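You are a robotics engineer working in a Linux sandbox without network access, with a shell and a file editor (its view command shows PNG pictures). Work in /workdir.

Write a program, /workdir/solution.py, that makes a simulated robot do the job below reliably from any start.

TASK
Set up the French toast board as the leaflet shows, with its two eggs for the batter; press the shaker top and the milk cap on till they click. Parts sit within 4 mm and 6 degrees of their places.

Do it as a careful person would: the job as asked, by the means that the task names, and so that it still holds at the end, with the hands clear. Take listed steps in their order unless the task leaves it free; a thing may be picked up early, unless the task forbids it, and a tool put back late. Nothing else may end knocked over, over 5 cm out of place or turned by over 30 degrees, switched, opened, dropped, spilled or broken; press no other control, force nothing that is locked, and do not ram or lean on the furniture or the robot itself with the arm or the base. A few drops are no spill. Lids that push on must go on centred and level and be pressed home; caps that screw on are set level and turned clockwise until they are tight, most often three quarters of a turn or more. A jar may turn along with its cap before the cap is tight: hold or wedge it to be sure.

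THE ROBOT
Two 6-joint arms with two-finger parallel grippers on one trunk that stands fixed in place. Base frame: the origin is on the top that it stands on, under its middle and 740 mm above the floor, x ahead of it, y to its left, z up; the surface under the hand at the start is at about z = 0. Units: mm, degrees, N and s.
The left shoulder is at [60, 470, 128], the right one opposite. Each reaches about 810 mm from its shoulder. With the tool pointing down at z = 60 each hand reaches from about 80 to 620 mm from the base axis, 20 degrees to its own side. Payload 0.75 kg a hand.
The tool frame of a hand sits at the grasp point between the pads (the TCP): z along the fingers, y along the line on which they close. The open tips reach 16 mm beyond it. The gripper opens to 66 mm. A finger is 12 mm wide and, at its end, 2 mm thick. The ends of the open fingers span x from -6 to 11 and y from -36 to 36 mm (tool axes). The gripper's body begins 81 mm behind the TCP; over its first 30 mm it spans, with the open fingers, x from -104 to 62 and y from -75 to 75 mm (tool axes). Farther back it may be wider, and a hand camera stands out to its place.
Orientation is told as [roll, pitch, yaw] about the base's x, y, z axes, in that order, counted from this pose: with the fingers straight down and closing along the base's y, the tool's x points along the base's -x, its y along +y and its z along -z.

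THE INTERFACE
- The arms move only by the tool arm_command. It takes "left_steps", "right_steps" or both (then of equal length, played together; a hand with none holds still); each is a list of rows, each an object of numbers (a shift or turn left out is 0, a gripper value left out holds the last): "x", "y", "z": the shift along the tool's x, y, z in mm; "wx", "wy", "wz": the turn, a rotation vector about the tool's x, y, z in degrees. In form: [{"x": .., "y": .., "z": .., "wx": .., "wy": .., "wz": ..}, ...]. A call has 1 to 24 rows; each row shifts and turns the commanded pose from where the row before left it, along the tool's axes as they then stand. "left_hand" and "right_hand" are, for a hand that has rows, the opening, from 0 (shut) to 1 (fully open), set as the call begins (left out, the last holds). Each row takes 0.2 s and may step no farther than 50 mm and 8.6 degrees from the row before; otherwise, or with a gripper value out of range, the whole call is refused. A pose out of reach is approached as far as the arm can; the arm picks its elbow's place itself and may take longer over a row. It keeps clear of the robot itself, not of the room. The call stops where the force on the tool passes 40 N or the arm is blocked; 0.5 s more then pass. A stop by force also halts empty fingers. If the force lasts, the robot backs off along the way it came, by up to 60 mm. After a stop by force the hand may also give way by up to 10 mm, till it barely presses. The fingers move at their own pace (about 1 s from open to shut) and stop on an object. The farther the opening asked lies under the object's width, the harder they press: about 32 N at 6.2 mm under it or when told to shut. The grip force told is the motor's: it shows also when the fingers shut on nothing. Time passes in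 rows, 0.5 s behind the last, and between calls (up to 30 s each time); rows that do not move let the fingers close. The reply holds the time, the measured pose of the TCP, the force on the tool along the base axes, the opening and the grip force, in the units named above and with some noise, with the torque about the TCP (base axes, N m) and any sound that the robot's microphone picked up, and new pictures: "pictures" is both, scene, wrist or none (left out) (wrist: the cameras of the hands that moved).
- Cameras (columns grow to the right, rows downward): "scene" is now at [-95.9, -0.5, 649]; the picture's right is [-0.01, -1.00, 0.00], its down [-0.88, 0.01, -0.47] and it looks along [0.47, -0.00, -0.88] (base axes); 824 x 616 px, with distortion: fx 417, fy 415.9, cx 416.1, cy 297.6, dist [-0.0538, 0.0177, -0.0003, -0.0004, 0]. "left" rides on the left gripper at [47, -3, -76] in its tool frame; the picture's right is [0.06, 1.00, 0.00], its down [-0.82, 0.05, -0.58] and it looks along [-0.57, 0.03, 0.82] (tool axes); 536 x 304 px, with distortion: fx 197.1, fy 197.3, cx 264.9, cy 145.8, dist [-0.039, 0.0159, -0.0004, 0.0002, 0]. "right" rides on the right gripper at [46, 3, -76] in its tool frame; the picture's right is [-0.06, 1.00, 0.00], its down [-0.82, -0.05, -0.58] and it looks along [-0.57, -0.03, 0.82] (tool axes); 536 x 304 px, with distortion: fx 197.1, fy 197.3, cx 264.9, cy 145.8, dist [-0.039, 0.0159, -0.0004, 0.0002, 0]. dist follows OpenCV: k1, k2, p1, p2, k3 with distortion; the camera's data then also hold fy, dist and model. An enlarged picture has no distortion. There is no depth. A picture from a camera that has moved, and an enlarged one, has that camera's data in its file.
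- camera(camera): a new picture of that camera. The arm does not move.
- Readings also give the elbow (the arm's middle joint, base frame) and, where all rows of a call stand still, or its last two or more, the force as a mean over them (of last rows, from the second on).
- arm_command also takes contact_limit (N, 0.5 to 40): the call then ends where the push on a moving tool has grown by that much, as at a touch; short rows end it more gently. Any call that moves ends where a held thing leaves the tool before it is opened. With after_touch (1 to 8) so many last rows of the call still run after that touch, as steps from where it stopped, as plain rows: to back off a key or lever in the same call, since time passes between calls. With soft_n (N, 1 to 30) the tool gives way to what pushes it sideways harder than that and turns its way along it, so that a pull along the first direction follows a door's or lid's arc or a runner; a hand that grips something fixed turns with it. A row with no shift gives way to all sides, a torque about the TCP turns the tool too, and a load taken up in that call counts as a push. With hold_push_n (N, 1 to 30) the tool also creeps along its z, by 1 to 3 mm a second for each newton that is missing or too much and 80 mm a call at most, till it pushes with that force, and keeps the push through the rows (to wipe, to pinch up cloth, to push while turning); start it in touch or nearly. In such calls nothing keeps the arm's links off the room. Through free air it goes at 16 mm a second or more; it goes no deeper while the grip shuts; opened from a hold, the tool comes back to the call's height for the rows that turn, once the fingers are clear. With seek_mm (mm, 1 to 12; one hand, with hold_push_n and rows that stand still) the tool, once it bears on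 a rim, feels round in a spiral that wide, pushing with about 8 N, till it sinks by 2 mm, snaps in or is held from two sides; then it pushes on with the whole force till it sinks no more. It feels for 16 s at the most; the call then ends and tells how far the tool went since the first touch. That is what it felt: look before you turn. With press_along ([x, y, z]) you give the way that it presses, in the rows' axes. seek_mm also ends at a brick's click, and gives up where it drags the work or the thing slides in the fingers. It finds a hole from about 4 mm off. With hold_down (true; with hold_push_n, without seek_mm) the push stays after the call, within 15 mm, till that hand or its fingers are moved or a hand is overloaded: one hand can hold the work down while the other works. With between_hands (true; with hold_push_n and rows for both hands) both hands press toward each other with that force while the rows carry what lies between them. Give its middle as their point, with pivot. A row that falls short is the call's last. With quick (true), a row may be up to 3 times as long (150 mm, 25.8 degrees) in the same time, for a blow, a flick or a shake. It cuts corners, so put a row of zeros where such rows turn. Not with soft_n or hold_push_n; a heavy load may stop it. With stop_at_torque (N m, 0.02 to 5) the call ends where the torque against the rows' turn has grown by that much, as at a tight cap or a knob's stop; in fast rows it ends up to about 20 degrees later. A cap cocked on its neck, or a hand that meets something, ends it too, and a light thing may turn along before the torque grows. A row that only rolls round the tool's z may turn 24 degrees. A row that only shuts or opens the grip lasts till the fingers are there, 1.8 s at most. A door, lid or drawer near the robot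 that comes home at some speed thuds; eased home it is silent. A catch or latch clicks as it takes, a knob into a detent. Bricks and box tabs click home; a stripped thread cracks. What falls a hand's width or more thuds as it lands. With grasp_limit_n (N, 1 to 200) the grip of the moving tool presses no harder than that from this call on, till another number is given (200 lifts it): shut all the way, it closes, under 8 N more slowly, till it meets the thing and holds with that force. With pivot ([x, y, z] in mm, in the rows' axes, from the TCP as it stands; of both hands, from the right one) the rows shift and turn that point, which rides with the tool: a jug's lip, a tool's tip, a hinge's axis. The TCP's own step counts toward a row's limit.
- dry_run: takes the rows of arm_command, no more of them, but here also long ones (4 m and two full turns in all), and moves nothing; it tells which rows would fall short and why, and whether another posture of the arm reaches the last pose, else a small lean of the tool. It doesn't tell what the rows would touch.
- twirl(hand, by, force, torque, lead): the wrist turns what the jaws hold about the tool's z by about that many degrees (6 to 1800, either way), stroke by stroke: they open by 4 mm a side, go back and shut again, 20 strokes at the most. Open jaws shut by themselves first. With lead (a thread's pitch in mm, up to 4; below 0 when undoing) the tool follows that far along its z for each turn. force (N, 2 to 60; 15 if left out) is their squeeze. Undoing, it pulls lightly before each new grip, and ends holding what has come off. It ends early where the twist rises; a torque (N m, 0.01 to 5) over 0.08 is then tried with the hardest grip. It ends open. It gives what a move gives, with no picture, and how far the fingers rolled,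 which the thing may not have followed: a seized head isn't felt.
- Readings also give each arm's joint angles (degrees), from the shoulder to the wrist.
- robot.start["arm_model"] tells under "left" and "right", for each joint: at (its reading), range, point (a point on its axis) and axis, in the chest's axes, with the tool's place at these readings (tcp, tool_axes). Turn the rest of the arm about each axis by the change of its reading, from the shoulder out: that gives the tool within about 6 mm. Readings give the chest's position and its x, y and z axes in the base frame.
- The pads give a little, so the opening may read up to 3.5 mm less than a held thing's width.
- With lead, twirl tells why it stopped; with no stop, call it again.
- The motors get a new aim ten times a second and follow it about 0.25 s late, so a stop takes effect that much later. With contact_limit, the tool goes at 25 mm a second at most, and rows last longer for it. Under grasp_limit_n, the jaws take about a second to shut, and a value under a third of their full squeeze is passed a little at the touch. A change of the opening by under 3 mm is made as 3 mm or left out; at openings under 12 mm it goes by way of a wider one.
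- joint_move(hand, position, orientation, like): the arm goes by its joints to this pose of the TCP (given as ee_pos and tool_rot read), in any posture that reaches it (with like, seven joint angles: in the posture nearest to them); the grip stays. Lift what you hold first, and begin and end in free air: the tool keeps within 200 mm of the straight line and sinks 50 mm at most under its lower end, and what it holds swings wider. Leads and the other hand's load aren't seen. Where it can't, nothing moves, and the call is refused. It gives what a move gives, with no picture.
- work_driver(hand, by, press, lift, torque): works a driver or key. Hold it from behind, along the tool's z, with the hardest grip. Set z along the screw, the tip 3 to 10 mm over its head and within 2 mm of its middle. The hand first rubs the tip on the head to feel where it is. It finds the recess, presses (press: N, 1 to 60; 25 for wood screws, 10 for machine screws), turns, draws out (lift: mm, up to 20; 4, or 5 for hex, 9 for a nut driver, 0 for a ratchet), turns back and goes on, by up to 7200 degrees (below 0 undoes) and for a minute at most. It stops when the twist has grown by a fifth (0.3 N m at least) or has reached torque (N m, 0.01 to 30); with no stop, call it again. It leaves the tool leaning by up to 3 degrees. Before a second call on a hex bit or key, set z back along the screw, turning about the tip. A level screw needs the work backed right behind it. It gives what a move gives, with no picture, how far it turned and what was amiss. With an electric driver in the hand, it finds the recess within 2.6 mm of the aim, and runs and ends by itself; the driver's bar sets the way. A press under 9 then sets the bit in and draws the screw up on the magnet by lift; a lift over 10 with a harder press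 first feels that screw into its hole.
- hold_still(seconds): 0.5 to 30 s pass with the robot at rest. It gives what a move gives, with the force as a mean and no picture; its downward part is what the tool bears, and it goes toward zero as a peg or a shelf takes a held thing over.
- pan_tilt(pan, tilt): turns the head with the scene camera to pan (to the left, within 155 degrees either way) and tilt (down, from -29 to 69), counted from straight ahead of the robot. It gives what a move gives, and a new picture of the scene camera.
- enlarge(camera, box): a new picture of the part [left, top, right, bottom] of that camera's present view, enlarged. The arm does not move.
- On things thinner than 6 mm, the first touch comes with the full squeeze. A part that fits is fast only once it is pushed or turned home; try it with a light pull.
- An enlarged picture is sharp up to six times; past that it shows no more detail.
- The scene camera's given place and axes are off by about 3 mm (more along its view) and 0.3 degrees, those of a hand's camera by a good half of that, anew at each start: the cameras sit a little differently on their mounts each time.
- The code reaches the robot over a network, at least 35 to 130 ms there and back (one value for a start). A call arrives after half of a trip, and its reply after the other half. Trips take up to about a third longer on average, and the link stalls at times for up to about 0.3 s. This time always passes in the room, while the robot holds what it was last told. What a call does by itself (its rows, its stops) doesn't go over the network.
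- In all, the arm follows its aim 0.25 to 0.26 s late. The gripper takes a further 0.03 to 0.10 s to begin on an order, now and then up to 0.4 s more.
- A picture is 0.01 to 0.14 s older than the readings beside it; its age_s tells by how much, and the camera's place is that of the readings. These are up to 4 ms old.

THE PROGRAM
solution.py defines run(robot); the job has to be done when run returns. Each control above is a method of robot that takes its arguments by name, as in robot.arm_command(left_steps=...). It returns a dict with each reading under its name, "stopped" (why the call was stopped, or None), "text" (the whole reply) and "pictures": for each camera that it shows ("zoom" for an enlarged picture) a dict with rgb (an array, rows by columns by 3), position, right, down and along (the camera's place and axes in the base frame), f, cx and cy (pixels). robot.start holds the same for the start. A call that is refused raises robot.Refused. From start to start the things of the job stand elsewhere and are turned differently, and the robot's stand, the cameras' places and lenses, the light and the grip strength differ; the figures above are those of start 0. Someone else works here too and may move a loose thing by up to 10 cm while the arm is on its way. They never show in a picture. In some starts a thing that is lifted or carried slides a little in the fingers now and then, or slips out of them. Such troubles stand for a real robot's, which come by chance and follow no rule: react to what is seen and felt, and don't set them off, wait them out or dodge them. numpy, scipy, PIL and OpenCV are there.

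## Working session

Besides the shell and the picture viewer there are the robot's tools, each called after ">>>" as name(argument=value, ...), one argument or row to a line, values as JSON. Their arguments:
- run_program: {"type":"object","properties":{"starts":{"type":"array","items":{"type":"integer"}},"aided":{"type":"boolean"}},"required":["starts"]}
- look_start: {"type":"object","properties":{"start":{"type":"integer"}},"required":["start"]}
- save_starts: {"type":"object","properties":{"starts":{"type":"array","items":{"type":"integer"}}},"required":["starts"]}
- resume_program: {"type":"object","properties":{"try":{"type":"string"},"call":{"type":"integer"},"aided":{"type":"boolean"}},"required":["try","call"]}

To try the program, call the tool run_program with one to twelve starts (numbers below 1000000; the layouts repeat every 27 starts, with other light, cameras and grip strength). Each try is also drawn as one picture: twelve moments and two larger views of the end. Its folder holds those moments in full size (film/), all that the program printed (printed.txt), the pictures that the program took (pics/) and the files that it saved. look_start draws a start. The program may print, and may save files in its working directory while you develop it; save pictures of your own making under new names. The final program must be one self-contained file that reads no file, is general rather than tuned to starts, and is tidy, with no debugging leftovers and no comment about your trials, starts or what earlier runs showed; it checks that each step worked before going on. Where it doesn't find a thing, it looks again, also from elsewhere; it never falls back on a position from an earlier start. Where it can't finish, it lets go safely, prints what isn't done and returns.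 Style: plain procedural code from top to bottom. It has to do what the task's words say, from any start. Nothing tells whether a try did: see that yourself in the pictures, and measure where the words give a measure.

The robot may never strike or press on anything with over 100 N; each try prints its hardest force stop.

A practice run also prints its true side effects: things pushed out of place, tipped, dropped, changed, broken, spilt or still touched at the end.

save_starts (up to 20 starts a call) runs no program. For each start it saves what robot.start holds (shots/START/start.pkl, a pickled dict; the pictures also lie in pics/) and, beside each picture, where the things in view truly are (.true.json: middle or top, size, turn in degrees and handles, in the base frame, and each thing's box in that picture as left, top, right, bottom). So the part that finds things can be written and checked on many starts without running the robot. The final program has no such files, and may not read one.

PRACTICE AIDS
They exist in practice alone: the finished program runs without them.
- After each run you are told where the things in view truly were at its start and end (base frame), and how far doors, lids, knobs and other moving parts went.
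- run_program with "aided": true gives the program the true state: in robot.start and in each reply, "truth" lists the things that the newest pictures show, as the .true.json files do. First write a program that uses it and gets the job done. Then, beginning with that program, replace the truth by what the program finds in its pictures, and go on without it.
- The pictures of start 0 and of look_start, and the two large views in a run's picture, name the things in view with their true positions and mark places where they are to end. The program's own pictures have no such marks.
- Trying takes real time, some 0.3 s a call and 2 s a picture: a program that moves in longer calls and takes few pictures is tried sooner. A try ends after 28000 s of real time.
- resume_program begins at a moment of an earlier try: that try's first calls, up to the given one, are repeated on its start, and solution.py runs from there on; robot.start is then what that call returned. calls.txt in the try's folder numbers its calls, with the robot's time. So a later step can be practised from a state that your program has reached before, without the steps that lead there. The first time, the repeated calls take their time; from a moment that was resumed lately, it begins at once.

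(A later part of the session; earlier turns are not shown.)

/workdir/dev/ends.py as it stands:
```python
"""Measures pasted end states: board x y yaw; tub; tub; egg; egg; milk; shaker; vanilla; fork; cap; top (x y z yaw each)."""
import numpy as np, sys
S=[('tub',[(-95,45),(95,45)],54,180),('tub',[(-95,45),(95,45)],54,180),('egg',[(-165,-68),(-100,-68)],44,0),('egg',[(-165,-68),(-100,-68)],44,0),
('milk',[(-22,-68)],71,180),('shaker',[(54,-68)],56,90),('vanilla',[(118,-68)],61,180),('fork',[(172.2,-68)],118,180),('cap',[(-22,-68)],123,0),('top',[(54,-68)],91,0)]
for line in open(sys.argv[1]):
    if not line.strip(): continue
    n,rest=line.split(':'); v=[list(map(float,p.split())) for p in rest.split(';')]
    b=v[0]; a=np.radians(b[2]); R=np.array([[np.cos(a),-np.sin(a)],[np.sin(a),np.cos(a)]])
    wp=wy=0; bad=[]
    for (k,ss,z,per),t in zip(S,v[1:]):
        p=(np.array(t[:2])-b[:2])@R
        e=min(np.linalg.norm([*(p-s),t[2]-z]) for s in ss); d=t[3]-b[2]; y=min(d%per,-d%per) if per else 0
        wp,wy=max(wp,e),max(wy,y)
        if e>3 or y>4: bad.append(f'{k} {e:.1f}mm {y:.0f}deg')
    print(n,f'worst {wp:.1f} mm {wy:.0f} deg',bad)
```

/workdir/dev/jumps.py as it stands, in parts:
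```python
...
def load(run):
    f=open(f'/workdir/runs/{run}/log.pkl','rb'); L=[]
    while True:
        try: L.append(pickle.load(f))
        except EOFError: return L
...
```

>>> run_program(
  starts=[251,252,253,254,255,256,257,258,259,260,261,262],
)

```text
start 251: the program ran to its end; ended at 807 s after 677 calls; force stops 0; side effects: none; picture: runs/043_start251/film.png
truly, at the start (base frame, mm): station board middle [282.0, -142.0, 36.0], turned -179.0 degrees; dipping tub middle [479.0, 312.0, 42.0], turned -89.0 degrees; dipping tub middle [458.0, -433.0, 42.0], turned -96.0 degrees; white egg middle [366.0, 354.0, 32.0], turned -89.0 degrees; white egg middle [367.0, 264.0, 32.0], turned -89.0 degrees; small milk bottle middle [347.0, -353.0, 59.0], turned -96.0 degrees; square cinnamon shaker middle [340.0, -427.0, 44.0], turned -96.0 degrees; vanilla bottle middle [333.0, -495.0, 49.0], turned -96.0 degrees; beating fork middle [288.0, 308.0, 18.0], turned -179.0 degrees; milk bottle cap middle [109.0, -331.0, 6.0], turned 154.0 degrees; shaker top middle [255.0, -453.0, 12.0], turned -96.0 degrees; milk and spice tray middle [370.0, -424.0, 6.0], turned -96.0 degrees; french toast board leaflet middle [634.0, -71.0, 133.0], turned -88.0 degrees; egg tray middle [391.0, 310.0, 8.0], turned -89.0 degrees
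truly, at the end (base frame, mm): station board middle [282.0, -142.0, 36.0], turned -179.0 degrees; dipping tub middle [188.0, -188.0, 54.0], turned -179.0 degrees; dipping tub middle [378.0, -186.0, 54.0], turned 1.0 degrees; white egg middle [447.0, -72.0, 44.0], turned -59.0 degrees; white egg middle [382.0, -74.0, 44.0], turned -147.0 degrees; small milk bottle middle [303.0, -74.0, 71.0], turned 1.0 degrees; square cinnamon shaker middle [228.0, -74.0, 56.0], turned 0.0 degrees; vanilla bottle middle [163.0, -74.0, 61.0], turned 1.0 degrees; beating fork middle [110.0, -76.0, 118.0], turned -180.0 degrees; milk bottle cap middle [302.0, -74.0, 123.0], turned -145.0 degrees; shaker top middle [228.0, -74.0, 91.0], turned -50.0 degrees; yellow napkin middle [136.0, 699.0, 24.0], its own corners [[103.0, 729.0, 1.0], [124.0, 581.0, 5.0], [165.0, 725.0, 59.0], [144.0, 823.0, -11.0]], 22% lying open; milk and spice tray middle [370.0, -424.0, 6.0], turned -96.0 degrees; egg tray middle [391.0, 310.0, 8.0], turned -89.0 degrees
Setback: the fork is not where it was
The board is set up.

start 252: the program ran to its end; ended at 755 s after 671 calls; force stops 0; side effects: none; picture: runs/043_start252/film.png
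truly, at the start (base frame, mm): station board middle [342.0, -10.0, 36.0], turned -94.0 degrees; dipping tub middle [466.0, 332.0, 42.0], turned -95.0 degrees; dipping tub middle [447.0, -345.0, 42.0], turned -90.0 degrees; white egg middle [358.0, 387.0, 32.0], turned -95.0 degrees; white egg middle [350.0, 298.0, 32.0], turned -95.0 degrees; small milk bottle middle [329.0, -276.0, 59.0], turned -90.0 degrees; square cinnamon shaker middle [329.0, -350.0, 44.0], turned -90.0 degrees; vanilla bottle middle [328.0, -418.0, 49.0], turned -90.0 degrees; beating fork middle [275.0, 349.0, 18.0], turned 175.0 degrees; milk bottle cap middle [76.0, -302.0, 6.0], turned 109.0 degrees; shaker top middle [253.0, -262.0, 12.0], turned -129.0 degrees; milk and spice tray middle [359.0, -345.0, 6.0], turned -90.0 degrees; egg tray middle [379.0, 340.0, 8.0], turned -95.0 degrees; french toast board leaflet middle [637.0, -6.0, 133.0], turned -89.0 degrees
truly, at the end (base frame, mm): station board middle [342.0, -10.0, 36.0], turned -94.0 degrees; dipping tub middle [395.0, 82.0, 54.0], turned -95.0 degrees; dipping tub middle [381.0, -107.0, 54.0], turned -94.0 degrees; white egg middle [282.0, 96.0, 44.0], turned -128.0 degrees; white egg middle [286.0, 159.0, 44.0], turned -115.0 degrees; small milk bottle middle [276.0, 17.0, 71.0], turned -95.0 degrees; square cinnamon shaker middle [271.0, -58.0, 56.0], turned -94.0 degrees; vanilla bottle middle [266.0, -123.0, 61.0], turned -94.0 degrees; beating fork middle [263.0, -176.0, 118.0], turned -94.0 degrees; milk bottle cap middle [276.0, 17.0, 123.0], turned 16.0 degrees; shaker top middle [271.0, -58.0, 91.0], turned -102.0 degrees; yellow napkin middle [136.0, 749.0, 24.0], its own corners [[103.0, 779.0, 1.0], [124.0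, 631.0, 5.0], [165.0, 775.0, 59.0], [144.0, 873.0, -11.0]], 22% lying open; milk and spice tray middle [359.0, -345.0, 6.0], turned -90.0 degrees; egg tray middle [379.0, 340.0, 8.0], turned -95.0 degrees
The board is set up.

start 253: the program ran to its end; ended at 852 s after 744 calls; force stops 0; side effects: none; picture: runs/043_start253/film.png
truly, at the start (base frame, mm): station board middle [374.0, 38.0, 36.0], turned -95.0 degrees; dipping tub middle [469.0, 423.0, 42.0], turned -87.0 degrees; dipping tub middle [471.0, -318.0, 42.0], turned -86.0 degrees; white egg middle [354.0, 462.0, 32.0], turned -87.0 degrees; white egg middle [359.0, 372.0, 32.0], turned -87.0 degrees; small milk bottle middle [348.0, -259.0, 59.0], turned -86.0 degrees; square cinnamon shaker middle [354.0, -333.0, 44.0], turned -86.0 degrees; vanilla bottle middle [359.0, -401.0, 49.0], turned -86.0 degrees; beating fork middle [278.0, 413.0, 18.0], turned -177.0 degrees; milk bottle cap middle [140.0, -243.0, 6.0], turned 19.0 degrees; shaker top middle [279.0, -268.0, 12.0], turned 28.0 degrees; milk and spice tray middle [383.0, -325.0, 6.0], turned -86.0 degrees; french toast board leaflet middle [636.0, 30.0, 133.0], turned -91.0 degrees; egg tray middle [381.0, 418.0, 8.0], turned -87.0 degrees
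truly, at the end (base frame, mm): station board middle [374.0, 38.0, 36.0], turned -95.0 degrees; dipping tub middle [428.0, 128.0, 54.0], turned -98.0 degrees; dipping tub middle [411.0, -60.0, 54.0], turned -94.0 degrees; white egg middle [317.0, 144.0, 44.0], turned -138.0 degrees; white egg middle [322.0, 208.0, 44.0], turned -108.0 degrees; small milk bottle middle [309.0, 67.0, 71.0], turned -97.0 degrees; square cinnamon shaker middle [302.0, -9.0, 56.0], turned -5.0 degrees; vanilla bottle middle [295.0, -74.0, 61.0], turned -95.0 degrees; beating fork middle [290.0, -126.0, 118.0], turned -96.0 degrees; milk bottle cap middle [309.0, 67.0, 123.0], turned 74.0 degrees; shaker top middle [302.0, -9.0, 91.0], turned 37.0 degrees; yellow napkin middle [136.0, 799.0, 24.0], its own corners [[103.0, 829.0, 1.0], [124.0, 681.0, 5.0], [165.0, 825.0, 59.0], [144.0, 923.0, -11.0]], 22% lying open; egg tray middle [381.0, 418.0, 8.0], turned -87.0 degrees; milk and spice tray middle [383.0, -325.0, 6.0], turned -86.0 degrees
Setback: the shaker is not where it was
Setback: the right hand has lost its hold
The board is set up.

start 254: the program ran to its end; ended at 740 s after 655 calls; force stops 0; side effects: none; picture: runs/043_start254/film.png
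truly, at the start (base frame, mm): station board middle [321.0, 3.0, 36.0], turned -90.0 degrees; dipping tub middle [428.0, 363.0, 42.0], turned -92.0 degrees; dipping tub middle [417.0, -383.0, 42.0], turned -96.0 degrees; white egg middle [316.0, 413.0, 32.0], turned -92.0 degrees; white egg middle [313.0, 323.0, 32.0], turned -92.0 degrees; small milk bottle middle [308.0, -302.0, 59.0], turned -96.0 degrees; square cinnamon shaker middle [300.0, -376.0, 44.0], turned -96.0 degrees; vanilla bottle middle [292.0, -444.0, 49.0], turned -96.0 degrees; beating fork middle [236.0, 371.0, 18.0], turned 178.0 degrees; milk bottle cap middle [93.0, -296.0, 6.0], turned -48.0 degrees; shaker top middle [229.0, -380.0, 12.0], turned -160.0 degrees; milk and spice tray middle [330.0, -373.0, 6.0], turned -96.0 degrees; french toast board leaflet middle [580.0, -10.0, 133.0], turned -90.0 degrees; egg tray middle [340.0, 367.0, 8.0], turned -92.0 degrees
truly, at the end (base frame, mm): station board middle [321.0, 3.0, 36.0], turned -90.0 degrees; dipping tub middle [366.0, 98.0, 54.0], turned -90.0 degrees; dipping tub middle [366.0, -91.0, 54.0], turned -90.0 degrees; white egg middle [254.0, 103.0, 44.0], turned -136.0 degrees; white egg middle [252.0, 168.0, 44.0], turned -122.0 degrees; small milk bottle middle [253.0, 24.0, 71.0], turned -88.0 degrees; square cinnamon shaker middle [254.0, -51.0, 56.0], turned -90.0 degrees; vanilla bottle middle [253.0, -116.0, 61.0], turned -89.0 degrees; beating fork middle [253.0, -169.0, 118.0], turned -90.0 degrees; milk bottle cap middle [253.0, 24.0, 123.0], turned -137.0 degrees; shaker top middle [254.0, -51.0, 91.0], turned -116.0 degrees; milk and spice tray middle [330.0, -373.0, 6.0], turned -96.0 degrees; egg tray middle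 [340.0, 367.0, 8.0], turned -92.0 degrees
The board is set up.

start 255: the program ran to its end; ended at 827 s after 677 calls; force stops 0; side effects: none; picture: runs/043_start255/film.png
truly, at the start (base frame, mm): station board middle [288.0, 56.0, 36.0], turned -155.0 degrees; dipping tub middle [431.0, 408.0, 42.0], turned -98.0 degrees; dipping tub middle [484.0, -306.0, 42.0], turned -84.0 degrees; white egg middle [326.0, 468.0, 32.0], turned -98.0 degrees; white egg middle [313.0, 379.0, 32.0], turned -98.0 degrees; small milk bottle middle [359.0, -251.0, 59.0], turned -84.0 degrees; square cinnamon shaker middle [367.0, -324.0, 44.0], turned -84.0 degrees; vanilla bottle middle [375.0, -392.0, 49.0], turned -84.0 degrees; beating fork middle [241.0, 435.0, 18.0], turned 172.0 degrees; milk bottle cap middle [91.0, -309.0, 6.0], turned -87.0 degrees; shaker top middle [119.0, -224.0, 8.0], turned -6.0 degrees; french toast board leaflet middle [632.0, 81.0, 133.0], turned -89.0 degrees; egg tray middle [344.0, 420.0, 8.0], turned -98.0 degrees; milk and spice tray middle [396.0, -315.0, 6.0], turned -84.0 degrees
truly, at the end (base frame, mm): station board middle [288.0, 56.0, 36.0], turned -155.0 degrees; dipping tub middle [393.0, 55.0, 54.0], turned -155.0 degrees; dipping tub middle [221.0, -24.0, 54.0], turned 25.0 degrees; white egg middle [409.0, 186.0, 44.0], turned -148.0 degrees; white egg middle [351.0, 160.0, 44.0], turned -132.0 degrees; small milk bottle middle [278.0, 127.0, 71.0], turned 25.0 degrees; square cinnamon shaker middle [210.0, 95.0, 56.0], turned -65.0 degrees; vanilla bottle middle [152.0, 68.0, 61.0], turned 25.0 degrees; beating fork middle [102.0, 46.0, 118.0], turned 25.0 degrees; milk bottle cap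 middle [278.0, 127.0, 123.0], turned 162.0 degrees; shaker top middle [210.0, 95.0, 91.0], turned 50.0 degrees; egg tray middle [344.0, 420.0, 8.0], turned -98.0 degrees; yellow napkin middle [136.0, 799.0, 24.0], its own corners [[103.0, 829.0, 1.0], [124.0, 681.0, 5.0], [165.0, 825.0, 59.0], [144.0, 923.0, -11.0]], 22% lying open; milk and spice tray middle [396.0, -315.0, 6.0], turned -84.0 degrees
The board is set up.

start 256: the program ran to its end; ended at 866 s after 742 calls; force stops 0; side effects: none; picture: runs/043_start256/film.png
truly, at the start (base frame, mm): station board middle [368.0, 95.0, 36.0], turned -91.0 degrees; dipping tub middle [434.0, 456.0, 42.0], turned -91.0 degrees; dipping tub middle [478.0, -271.0, 42.0], turned -84.0 degrees; white egg middle [322.0, 503.0, 32.0], turned -91.0 degrees; white egg middle [321.0, 413.0, 32.0], turned -91.0 degrees; small milk bottle middle [353.0, -216.0, 59.0], turned -84.0 degrees; square cinnamon shaker middle [361.0, -290.0, 44.0], turned -84.0 degrees; vanilla bottle middle [368.0, -357.0, 49.0], turned -84.0 degrees; beating fork middle [242.0, 458.0, 18.0], turned 179.0 degrees; milk bottle cap middle [251.0, -214.0, 10.0], turned -40.0 degrees; shaker top middle [181.0, -324.0, 8.0], turned -20.0 degrees; milk and spice tray middle [390.0, -281.0, 6.0], turned -84.0 degrees; french toast board leaflet middle [634.0, 75.0, 133.0], turned -90.0 degrees; egg tray middle [346.0, 457.0, 8.0], turned -91.0 degrees
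truly, at the end (base frame, mm): station board middle [368.0, 95.0, 36.0], turned -91.0 degrees; dipping tub middle [414.0, 190.0, 54.0], turned -93.0 degrees; dipping tub middle [412.0, 0.0, 54.0], turned -90.0 degrees; white egg middle [303.0, 196.0, 44.0], turned -152.0 degrees; white egg middle [305.0, 262.0, 44.0], turned -126.0 degrees; small milk bottle middle [301.0, 118.0, 71.0], turned -92.0 degrees; square cinnamon shaker middle [299.0, 43.0, 56.0], turned -91.0 degrees; vanilla bottle middle [298.0, -21.0, 61.0], turned -92.0 degrees; beating fork middle [296.0, -75.0, 118.0], turned -91.0 degrees; milk bottle cap middle [301.0, 118.0, 123.0], turned 52.0 degrees; shaker top middle [299.0, 43.0, 91.0], turned -52.0 degrees; egg tray middle [346.0, 457.0, 8.0], turned -91.0 degrees; yellow napkin middle [136.0, 849.0, 24.0], its own corners [[103.0, 879.0, 1.0], [124.0, 731.0, 5.0], [165.0, 875.0, 59.0], [144.0, 973.0, -11.0]], 22% lying open; milk and spice tray middle [390.0, -281.0, 6.0], turned -84.0 degrees
Setback: the tub is not where it was
Setback: the left hand has lost its hold
The board is set up.

start 257: the program ran to its end; ended at 757 s after 658 calls; force stops 0; side effects: none; picture: runs/043_start257/film.png
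truly, at the start (base frame, mm): station board middle [369.0, -15.0, 36.0], turned -92.0 degrees; dipping tub middle [454.0, 367.0, 42.0], turned -83.0 degrees; dipping tub middle [467.0, -361.0, 42.0], turned -87.0 degrees; white egg middle [336.0, 398.0, 32.0], turned -83.0 degrees; white egg middle [347.0, 309.0, 32.0], turned -83.0 degrees; small milk bottle middle [345.0, -300.0, 59.0], turned -87.0 degrees; square cinnamon shaker middle [350.0, -374.0, 44.0], turned -87.0 degrees; vanilla bottle middle [354.0, -442.0, 49.0], turned -87.0 degrees; beating fork middle [263.0, 344.0, 18.0], turned -173.0 degrees; milk bottle cap middle [87.0, -289.0, 6.0], turned -92.0 degrees; shaker top middle [284.0, -397.0, 12.0], turned 80.0 degrees; egg tray middle [366.0, 357.0, 8.0], turned -83.0 degrees; french toast board leaflet middle [633.0, -22.0, 133.0], turned -90.0 degrees; milk and spice tray middle [379.0, -366.0, 6.0], turned -87.0 degrees
truly, at the end (base frame, mm): station board middle [369.0, -15.0, 36.0], turned -92.0 degrees; dipping tub middle [418.0, 78.0, 54.0], turned -92.0 degrees; dipping tub middle [411.0, -111.0, 54.0], turned -92.0 degrees; white egg middle [305.0, 87.0, 44.0], turned -117.0 degrees; white egg middle [306.0, 152.0, 44.0], turned -99.0 degrees; small milk bottle middle [301.0, 9.0, 71.0], turned -91.0 degrees; square cinnamon shaker middle [299.0, -66.0, 56.0], turned -2.0 degrees; vanilla bottle middle [297.0, -130.0, 61.0], turned -92.0 degrees; beating fork middle [295.0, -184.0, 118.0], turned -92.0 degrees; milk bottle cap middle [301.0, 9.0, 123.0], turned 177.0 degrees; shaker top middle [299.0, -66.0, 91.0], turned 108.0 degrees; yellow napkin middle [136.0, 749.0, 24.0], its own corners [[103.0, 779.0, 1.0], [124.0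, 631.0, 5.0], [165.0, 775.0, 59.0], [144.0, 873.0, -11.0]], 22% lying open; milk and spice tray middle [379.0, -367.0, 6.0], turned -87.0 degrees; egg tray middle [366.0, 357.0, 8.0], turned -83.0 degrees
The board is set up.

start 258: the program ran to its end; ended at 762 s after 662 calls; force stops 0; side effects: none; picture: runs/043_start258/film.png
truly, at the start (base frame, mm): station board middle [287.0, -89.0, 36.0], turned -158.0 degrees; dipping tub middle [457.0, 338.0, 42.0], turned -81.0 degrees; dipping tub middle [469.0, -406.0, 42.0], turned -93.0 degrees; white egg middle [339.0, 365.0, 32.0], turned -81.0 degrees; white egg middle [352.0, 276.0, 32.0], turned -81.0 degrees; small milk bottle middle [354.0, -332.0, 59.0], turned -93.0 degrees; square cinnamon shaker middle [351.0, -406.0, 44.0], turned -93.0 degrees; vanilla bottle middle [348.0, -474.0, 49.0], turned -93.0 degrees; beating fork middle [267.0, 309.0, 18.0], turned -171.0 degrees; milk bottle cap middle [186.0, -327.0, 6.0], turned -12.0 degrees; shaker top middle [287.0, -339.0, 12.0], turned -94.0 degrees; milk and spice tray middle [381.0, -402.0, 6.0], turned -93.0 degrees; french toast board leaflet middle [630.0, -60.0, 133.0], turned -90.0 degrees; egg tray middle [370.0, 325.0, 8.0], turned -81.0 degrees
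truly, at the end (base frame, mm): station board middle [287.0, -89.0, 36.0], turned -158.0 degrees; dipping tub middle [391.0, -96.0, 54.0], turned -158.0 degrees; dipping tub middle [216.0, -167.0, 54.0], turned 22.0 degrees; white egg middle [355.0, 10.0, 44.0], turned -150.0 degrees; white egg middle [415.0, 34.0, 44.0], turned -89.0 degrees; small milk bottle middle [283.0, -18.0, 71.0], turned 22.0 degrees; square cinnamon shaker middle [212.0, -46.0, 56.0], turned -68.0 degrees; vanilla bottle middle [152.0, -71.0, 61.0], turned 22.0 degrees; beating fork middle [103.0, -90.0, 118.0], turned -159.0 degrees; milk bottle cap middle [283.0, -18.0, 123.0], turned -24.0 degrees; shaker top middle [212.0, -46.0, 91.0], turned -47.0 degrees; yellow napkin middle [136.0, 699.0, 24.0], its own corners [[103.0, 729.0, 1.0], [124.0, 581.0, 5.0], [165.0, 725.0, 59.0], [144.0, 823.0, -11.0]], 22% lying open; milk and spice tray middle [381.0, -402.0, 6.0], turned -93.0 degrees; egg tray middle [370.0, 325.0, 8.0], turned -81.0 degrees
The board is set up.

start 259: the program ran to its end; ended at 807 s after 709 calls; force stops 0; side effects: none; picture: runs/043_start259/film.png
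truly, at the start (base frame, mm): station board middle [284.0, 84.0, 36.0], turned -15.0 degrees; dipping tub middle [441.0, 453.0, 42.0], turned -99.0 degrees; dipping tub middle [453.0, -245.0, 42.0], turned -90.0 degrees; white egg middle [336.0, 515.0, 32.0], turned -99.0 degrees; white egg middle [322.0, 426.0, 32.0], turned -99.0 degrees; small milk bottle middle [335.0, -177.0, 59.0], turned -90.0 degrees; square cinnamon shaker middle [335.0, -251.0, 44.0], turned -90.0 degrees; vanilla bottle middle [335.0, -319.0, 49.0], turned -90.0 degrees; beating fork middle [251.0, 482.0, 18.0], turned 171.0 degrees; milk bottle cap middle [110.0, -278.0, 6.0], turned -152.0 degrees; shaker top middle [240.0, -171.0, 12.0], turned -165.0 degrees; milk and spice tray middle [365.0, -245.0, 6.0], turned -90.0 degrees; french toast board leaflet middle [636.0, 105.0, 133.0], turned -90.0 degrees; egg tray middle [354.0, 466.0, 8.0], turned -99.0 degrees
truly, at the end (base frame, mm): station board middle [284.0, 84.0, 36.0], turned -15.0 degrees; dipping tub middle [204.0, 153.0, 54.0], turned 166.0 degrees; dipping tub middle [388.0, 103.0, 54.0], turned 164.0 degrees; white egg middle [107.0, 61.0, 44.0], turned 171.0 degrees; white egg middle [170.0, 46.0, 44.0], turned -161.0 degrees; small milk bottle middle [245.0, 25.0, 71.0], turned -16.0 degrees; square cinnamon shaker middle [319.0, 5.0, 56.0], turned -105.0 degrees; vanilla bottle middle [379.0, -12.0, 61.0], turned -16.0 degrees; beating fork middle [431.0, -28.0, 118.0], turned 165.0 degrees; milk bottle cap middle [245.0, 25.0, 123.0], turned 147.0 degrees; shaker top middle [319.0, 5.0, 91.0], turned -150.0 degrees; egg tray middle [354.0, 466.0, 8.0], turned -99.0 degrees; yellow napkin middle [136.0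, 849.0, 24.0], its own corners [[103.0, 879.0, 1.0], [124.0, 731.0, 5.0], [165.0, 875.0, 59.0], [144.0, 973.0, -11.0]], 22% lying open; milk and spice tray middle [365.0, -245.0, 6.0], turned -90.0 degrees
The board is set up.

start 260: the program ran to its end; ended at 806 s after 684 calls; force stops 0; side effects: none; picture: runs/043_start260/film.png
truly, at the start (base frame, mm): station board middle [341.0, -6.0, 36.0], turned -93.0 degrees; dipping tub middle [479.0, 340.0, 42.0], turned -91.0 degrees; dipping tub middle [453.0, -345.0, 42.0], turned -90.0 degrees; white egg middle [367.0, 386.0, 32.0], turned -91.0 degrees; white egg middle [366.0, 296.0, 32.0], turned -91.0 degrees; small milk bottle middle [335.0, -277.0, 59.0], turned -90.0 degrees; square cinnamon shaker middle [335.0, -351.0, 44.0], turned -90.0 degrees; vanilla bottle middle [335.0, -419.0, 49.0], turned -90.0 degrees; beating fork middle [288.0, 342.0, 18.0], turned 179.0 degrees; milk bottle cap middle [170.0, -282.0, 6.0], turned -85.0 degrees; shaker top middle [258.0, -307.0, 12.0], turned 26.0 degrees; milk and spice tray middle [365.0, -345.0, 6.0], turned -90.0 degrees; egg tray middle [391.0, 341.0, 8.0], turned -91.0 degrees; french toast board leaflet middle [630.0, -10.0, 133.0], turned -90.0 degrees
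truly, at the end (base frame, mm): station board middle [341.0, -5.0, 36.0], turned -93.0 degrees; dipping tub middle [391.0, 87.0, 54.0], turned -94.0 degrees; dipping tub middle [382.0, -101.0, 54.0], turned -94.0 degrees; white egg middle [279.0, 99.0, 44.0], turned -138.0 degrees; white egg middle [281.0, 164.0, 44.0], turned -108.0 degrees; small milk bottle middle [274.0, 19.0, 71.0], turned -94.0 degrees; square cinnamon shaker middle [272.0, -56.0, 56.0], turned -93.0 degrees; vanilla bottle middle [268.0, -121.0, 61.0], turned -91.0 degrees; beating fork middle [266.0, -175.0, 118.0], turned -93.0 degrees; milk bottle cap middle [274.0, 19.0, 123.0], turned -40.0 degrees; shaker top middle [272.0, -56.0, 91.0], turned 21.0 degrees; yellow napkin middle [136.0, 749.0, 24.0], its own corners [[103.0, 779.0, 1.0], [124.0, 631.0, 5.0], [165.0, 775.0, 59.0], [144.0, 873.0, -11.0]], 22% lying open; milk and spice tray middle [365.0, -345.0, 6.0], turned -90.0 degrees; egg tray middle [391.0, 341.0, 8.0], turned -91.0 degrees
The board is set up.

start 261: the program ran to its end; ended at 850 s after 782 calls; force stops 0; side effects: none; picture: runs/043_start261/film.png
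truly, at the start (base frame, mm): station board middle [217.0, 86.0, 36.0], turned 96.0 degrees; dipping tub middle [417.0, 479.0, 42.0], turned -86.0 degrees; dipping tub middle [443.0, -271.0, 42.0], turned -84.0 degrees; white egg middle [301.0, 515.0, 32.0], turned -86.0 degrees; white egg middle [308.0, 426.0, 32.0], turned -86.0 degrees; small milk bottle middle [318.0, -216.0, 59.0], turned -84.0 degrees; square cinnamon shaker middle [326.0, -290.0, 44.0], turned -84.0 degrees; vanilla bottle middle [333.0, -357.0, 49.0], turned -84.0 degrees; beating fork middle [225.0, 464.0, 18.0], turned -176.0 degrees; milk bottle cap middle [134.0, -314.0, 6.0], turned -117.0 degrees; shaker top middle [91.0, -187.0, 8.0], turned -54.0 degrees; french toast board leaflet middle [585.0, 79.0, 133.0], turned -88.0 degrees; milk and spice tray middle [355.0, -281.0, 6.0], turned -84.0 degrees; egg tray middle [329.0, 473.0, 8.0], turned -86.0 degrees
truly, at the end (base frame, mm): station board middle [217.0, 86.0, 36.0], turned 96.0 degrees; dipping tub middle [163.0, 176.0, 54.0], turned -84.0 degrees; dipping tub middle [183.0, -12.0, 54.0], turned -84.0 degrees; white egg middle [302.0, -70.0, 44.0], turned 176.0 degrees; white egg middle [294.0, -7.0, 44.0], turned -154.0 degrees; small milk bottle middle [288.0, 71.0, 71.0], turned -85.0 degrees; square cinnamon shaker middle [279.0, 147.0, 56.0], turned -84.0 degrees; vanilla bottle middle [272.0, 211.0, 61.0], turned -85.0 degrees; beating fork middle [266.0, 265.0, 118.0], turned -84.0 degrees; milk bottle cap middle [288.0, 71.0, 123.0], turned -6.0 degrees; shaker top middle [279.0, 147.0, 91.0], turned -48.0 degrees; egg tray middle [329.0, 473.0, 8.0], turned -86.0 degrees; milk and spice tray middle [355.0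, -281.0, 6.0], turned -84.0 degrees
The board is set up.

start 262: the program ran to its end; ended at 781 s after 646 calls; force stops 0; side effects: none; picture: runs/043_start262/film.png
truly, at the start (base frame, mm): station board middle [275.0, 78.0, 36.0], turned -90.0 degrees; dipping tub middle [424.0, 435.0, 42.0], turned -99.0 degrees; dipping tub middle [406.0, -256.0, 42.0], turned -89.0 degrees; white egg middle [320.0, 497.0, 32.0], turned -99.0 degrees; white egg middle [305.0, 408.0, 32.0], turned -99.0 degrees; small milk bottle middle [287.0, -191.0, 59.0], turned -89.0 degrees; square cinnamon shaker middle [289.0, -265.0, 44.0], turned -89.0 degrees; vanilla bottle middle [290.0, -333.0, 49.0], turned -89.0 degrees; beating fork middle [235.0, 466.0, 18.0], turned 171.0 degrees; milk bottle cap middle [205.0, -267.0, 10.0], turned -24.0 degrees; shaker top middle [89.0, -162.0, 8.0], turned -4.0 degrees; french toast board leaflet middle [580.0, 90.0, 133.0], turned -90.0 degrees; milk and spice tray middle [318.0, -258.0, 6.0], turned -89.0 degrees; egg tray middle [337.0, 449.0, 8.0], turned -99.0 degrees
truly, at the end (base frame, mm): station board middle [275.0, 79.0, 36.0], turned -90.0 degrees; dipping tub middle [320.0, 174.0, 54.0], turned -91.0 degrees; dipping tub middle [320.0, -17.0, 54.0], turned -91.0 degrees; white egg middle [208.0, 179.0, 44.0], turned -176.0 degrees; white egg middle [208.0, 244.0, 44.0], turned -146.0 degrees; small milk bottle middle [207.0, 102.0, 71.0], turned -91.0 degrees; square cinnamon shaker middle [207.0, 26.0, 56.0], turned -90.0 degrees; vanilla bottle middle [205.0, -38.0, 61.0], turned -89.0 degrees; beating fork middle [205.0, -93.0, 118.0], turned -90.0 degrees; milk bottle cap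 middle [207.0, 102.0, 123.0], turned 50.0 degrees; shaker top middle [207.0, 26.0, 91.0], turned -34.0 degrees; egg tray middle [337.0, 449.0, 8.0], turned -99.0 degrees; milk and spice tray middle [318.0, -258.0, 6.0], turned -89.0 degrees
The board is set up.
```

```bash
cd /workdir; cat > dev/e043.txt <<'EOF'
251: 282 -142 -179; 188 -188 54 -179; 378 -186 54 1; 447 -72 44 0; 382 -74 44 0; 303 -74 71 1; 228 -74 56 0; 163 -74 61 1; 110 -76 118 -180; 302 -74 123 0; 228 -74 91 0
252: 342 -10 -94; 395 82 54 -95; 381 -107 54 -94; 282 96 44 0; 286 159 44 0; 276 17 71 -95; 271 -58 56 -94; 266 -123 61 -94; 263 -176 118 -94; 276 17 123 0; 271 -58 91 0
253: 374 38 -95; 428 128 54 -98; 411 -60 54 -94; 317 144 44 0; 322 208 44 0; 309 67 71 -97; 302 -9 56 -5; 295 -74 61 -95; 290 -126 118 -96; 309 67 123 0; 302 -9 91 0
254: 321 3 -90; 366 98 54 -90; 366 -91 54 -90; 254 103 44 0; 252 168 44 0; 253 24 71 -88; 254 -51 56 -90; 253 -116 61 -89; 253 -169 118 -90; 253 24 123 0; 254 -51 91 0
255: 288 56 -155; 393 55 54 -155; 221 -24 54 25; 409 186 44 0; 351 160 44 0; 278 127 71 25; 210 95 56 -65; 152 68 61 25; 102 46 118 25; 278 127 123 0; 210 95 91 0
256: 368 95 -91; 414 190 54 -93; 412 0 54 -90; 303 196 44 0; 305 262 44 0; 301 118 71 -92; 299 43 56 -91; 298 -21 61 -92; 296 -75 118 -91; 301 118 123 0; 299 43 91 0
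257: 369 -15 -92; 418 78 54 -92; 411 -111 54 -92; 305 87 44 0; 306 152 44 0; 301 9 71 -91; 299 -66 56 -2; 297 -130 61 -92; 295 -184 118 -92; 301 9 123 0; 299 -66 91 0
258: 287 -89 -158; 391 -96 54 -158; 216 -167 54 22; 355 10 44 0; 415 34 44 0; 283 -18 71 22; 212 -46 56 -68; 152 -71 61 22; 103 -90 118 -159; 283 -18 123 0; 212 -46 91 0
259: 284 84 -15; 204 153 54 166; 388 103 54 164; 107 61 44 0; 170 46 44 0; 245 25 71 -16; 319 5 56 -105; 379 -12 61 -16; 431 -28 118 165; 245 25 123 0; 319 5 91 0
260: 341 -5 -93; 391 87 54 -94; 382 -101 54 -94; 279 99 44 0; 281 164 44 0; 274 19 71 -94; 272 -56 56 -93; 268 -121 61 -91; 266 -175 118 -93; 274 19 123 0; 272 -56 91 0
261: 217 86 96; 163 176 54 -84; 183 -12 54 -84; 302 -70 44 0; 294 -7 44 0; 288 71 71 -85; 279 147 56 -84; 272 211 61 -85; 266 265 118 -84; 288 71 123 0; 279 147 91 0
262: 275 79 -90; 320 174 54 -91; 320 -17 54 -91; 208 179 44 0; 208 244 44 0; 207 102 71 -91; 207 26 56 -90; 205 -38 61 -89; 205 -93 118 -90; 207 102 123 0; 207 26 91 0
EOF
python3 dev/ends.py dev/e043.txt
python3 - <<'EOF'
import cv2,numpy as np,glob
ims=[]
for r in sorted(glob.glob('/workdir/runs/043_*')):
    f=sorted(glob.glob(r+'/pics/*_zoom.png'),key=lambda f:int(f.split('/')[-1].split('_')[0]))
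    import json
    f=[x for x in f[-8:] if abs(json.load(open(x[:-4]+'.json'))['cx']-412)<150 and json.load(open(x[:-4]+'.json'))['f']<1100][-1]
    im=cv2.resize(cv2.imread(f),(440,329),interpolation=cv2.INTER_AREA); cv2.putText(im,r[-3:],(4,20),0,0.7,(0,0,255),2); ims.append(im)
cv2.imwrite('/workdir/dev/a.png',np.vstack([np.hstack(ims[i:i+4]) for i in range(0,12,4)]))
EOF
cmp solution.py runs/043_start251/solution.py && echo same
```

```text
251 worst 2.1 mm 1 deg []
252 worst 1.7 mm 1 deg []
253 worst 2.1 mm 3 deg []
254 worst 1.0 mm 2 deg []
255 worst 1.7 mm 0 deg []
256 worst 2.3 mm 2 deg []
257 worst 0.9 mm 1 deg []
258 worst 1.9 mm 1 deg []
259 worst 2.5 mm 1 deg []
260 worst 2.5 mm 2 deg []
261 worst 1.4 mm 1 deg []
262 worst 2.2 mm 1 deg []
same
```

View /workdir/dev/a.png

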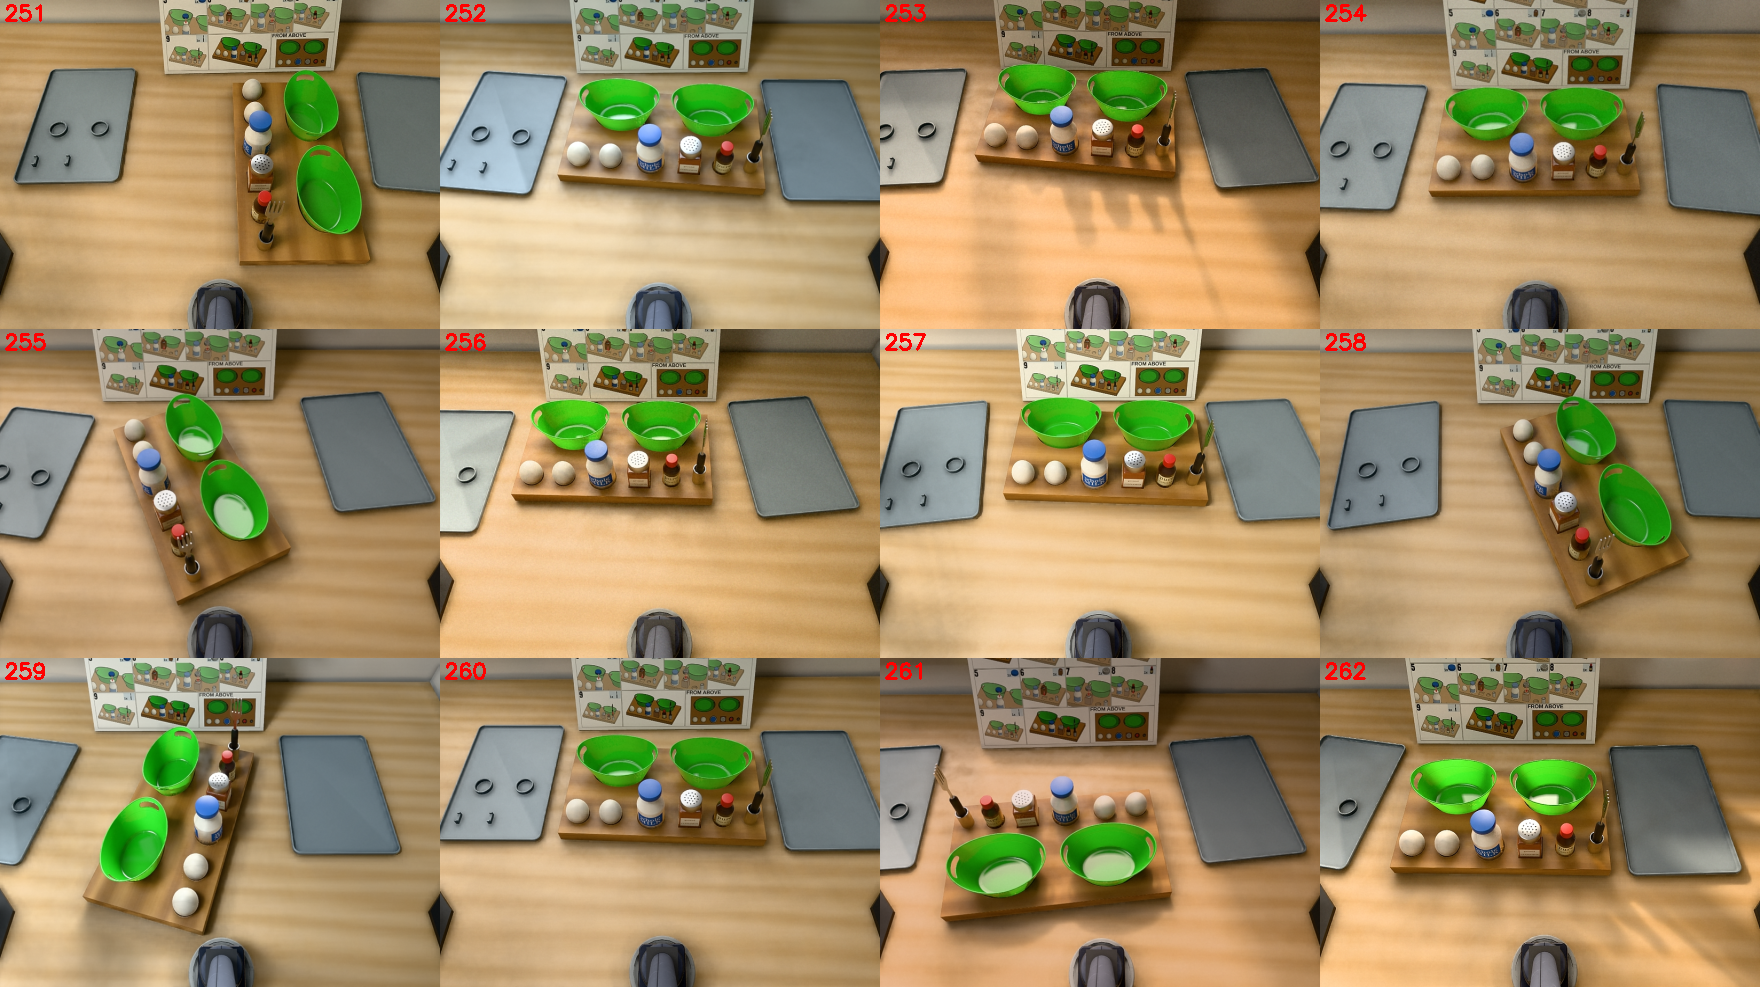

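```bash
cd /workdir && wc -l solution.py && python3 -m py_compile solution.py && echo compiled && ls -d runs/043_* | head -20 && for d in runs/043_*; do [ -f $d/solution.py ] && cmp solution.py $d/solution.py && echo same $d; done; ls runs/$(ls runs | tail -1); echo ---; grep -nE "open\(|pickle|np\.load|imread|imwrite|truth|\.save\(|DEBUG|debug" solution.py; echo ---; grep -nE "^import|^from" solution.py; echo ---; grep -niE "#.*(start [0-9]|trial|earlier run|practice)" solution.py; echo ---; for d in runs/043_*; do echo "== $d"; cat $d/printed.txt 2>/dev/null | head -30; done
```

```text
1656 solution.py
compiled
runs/043_start251
runs/043_start252
runs/043_start253
runs/043_start254
runs/043_start255
runs/043_start256
runs/043_start257
runs/043_start258
runs/043_start259
runs/043_start260
runs/043_start261
runs/043_start262
same runs/043_start251
same runs/043_start252
same runs/043_start253
same runs/043_start254
same runs/043_start255
same runs/043_start256
same runs/043_start257
same runs/043_start258
same runs/043_start259
same runs/043_start260
same runs/043_start261
same runs/043_start262
calls.txt
film
film.png
pics
printed.txt
solution.py
---
---
8:from itertools import permutations, product
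9:from types import SimpleNamespace as Record
11:import cv2
12:import numpy as np
13:from scipy.spatial import ConvexHull
14:from scipy.spatial.transform import Rotation
---
---
== runs/043_start251
Setback: the fork is not where it was
The board is set up.
== runs/043_start252
The board is set up.
== runs/043_start253
Setback: the shaker is not where it was
Setback: the right hand has lost its hold
The board is set up.
== runs/043_start254
The board is set up.
== runs/043_start255
The board is set up.
== runs/043_start256
Setback: the tub is not where it was
Setback: the left hand has lost its hold
The board is set up.
== runs/043_start257
The board is set up.
== runs/043_start258
The board is set up.
== runs/043_start259
The board is set up.
== runs/043_start260
The board is set up.
== runs/043_start261
The board is set up.
== runs/043_start262
The board is set up.
```

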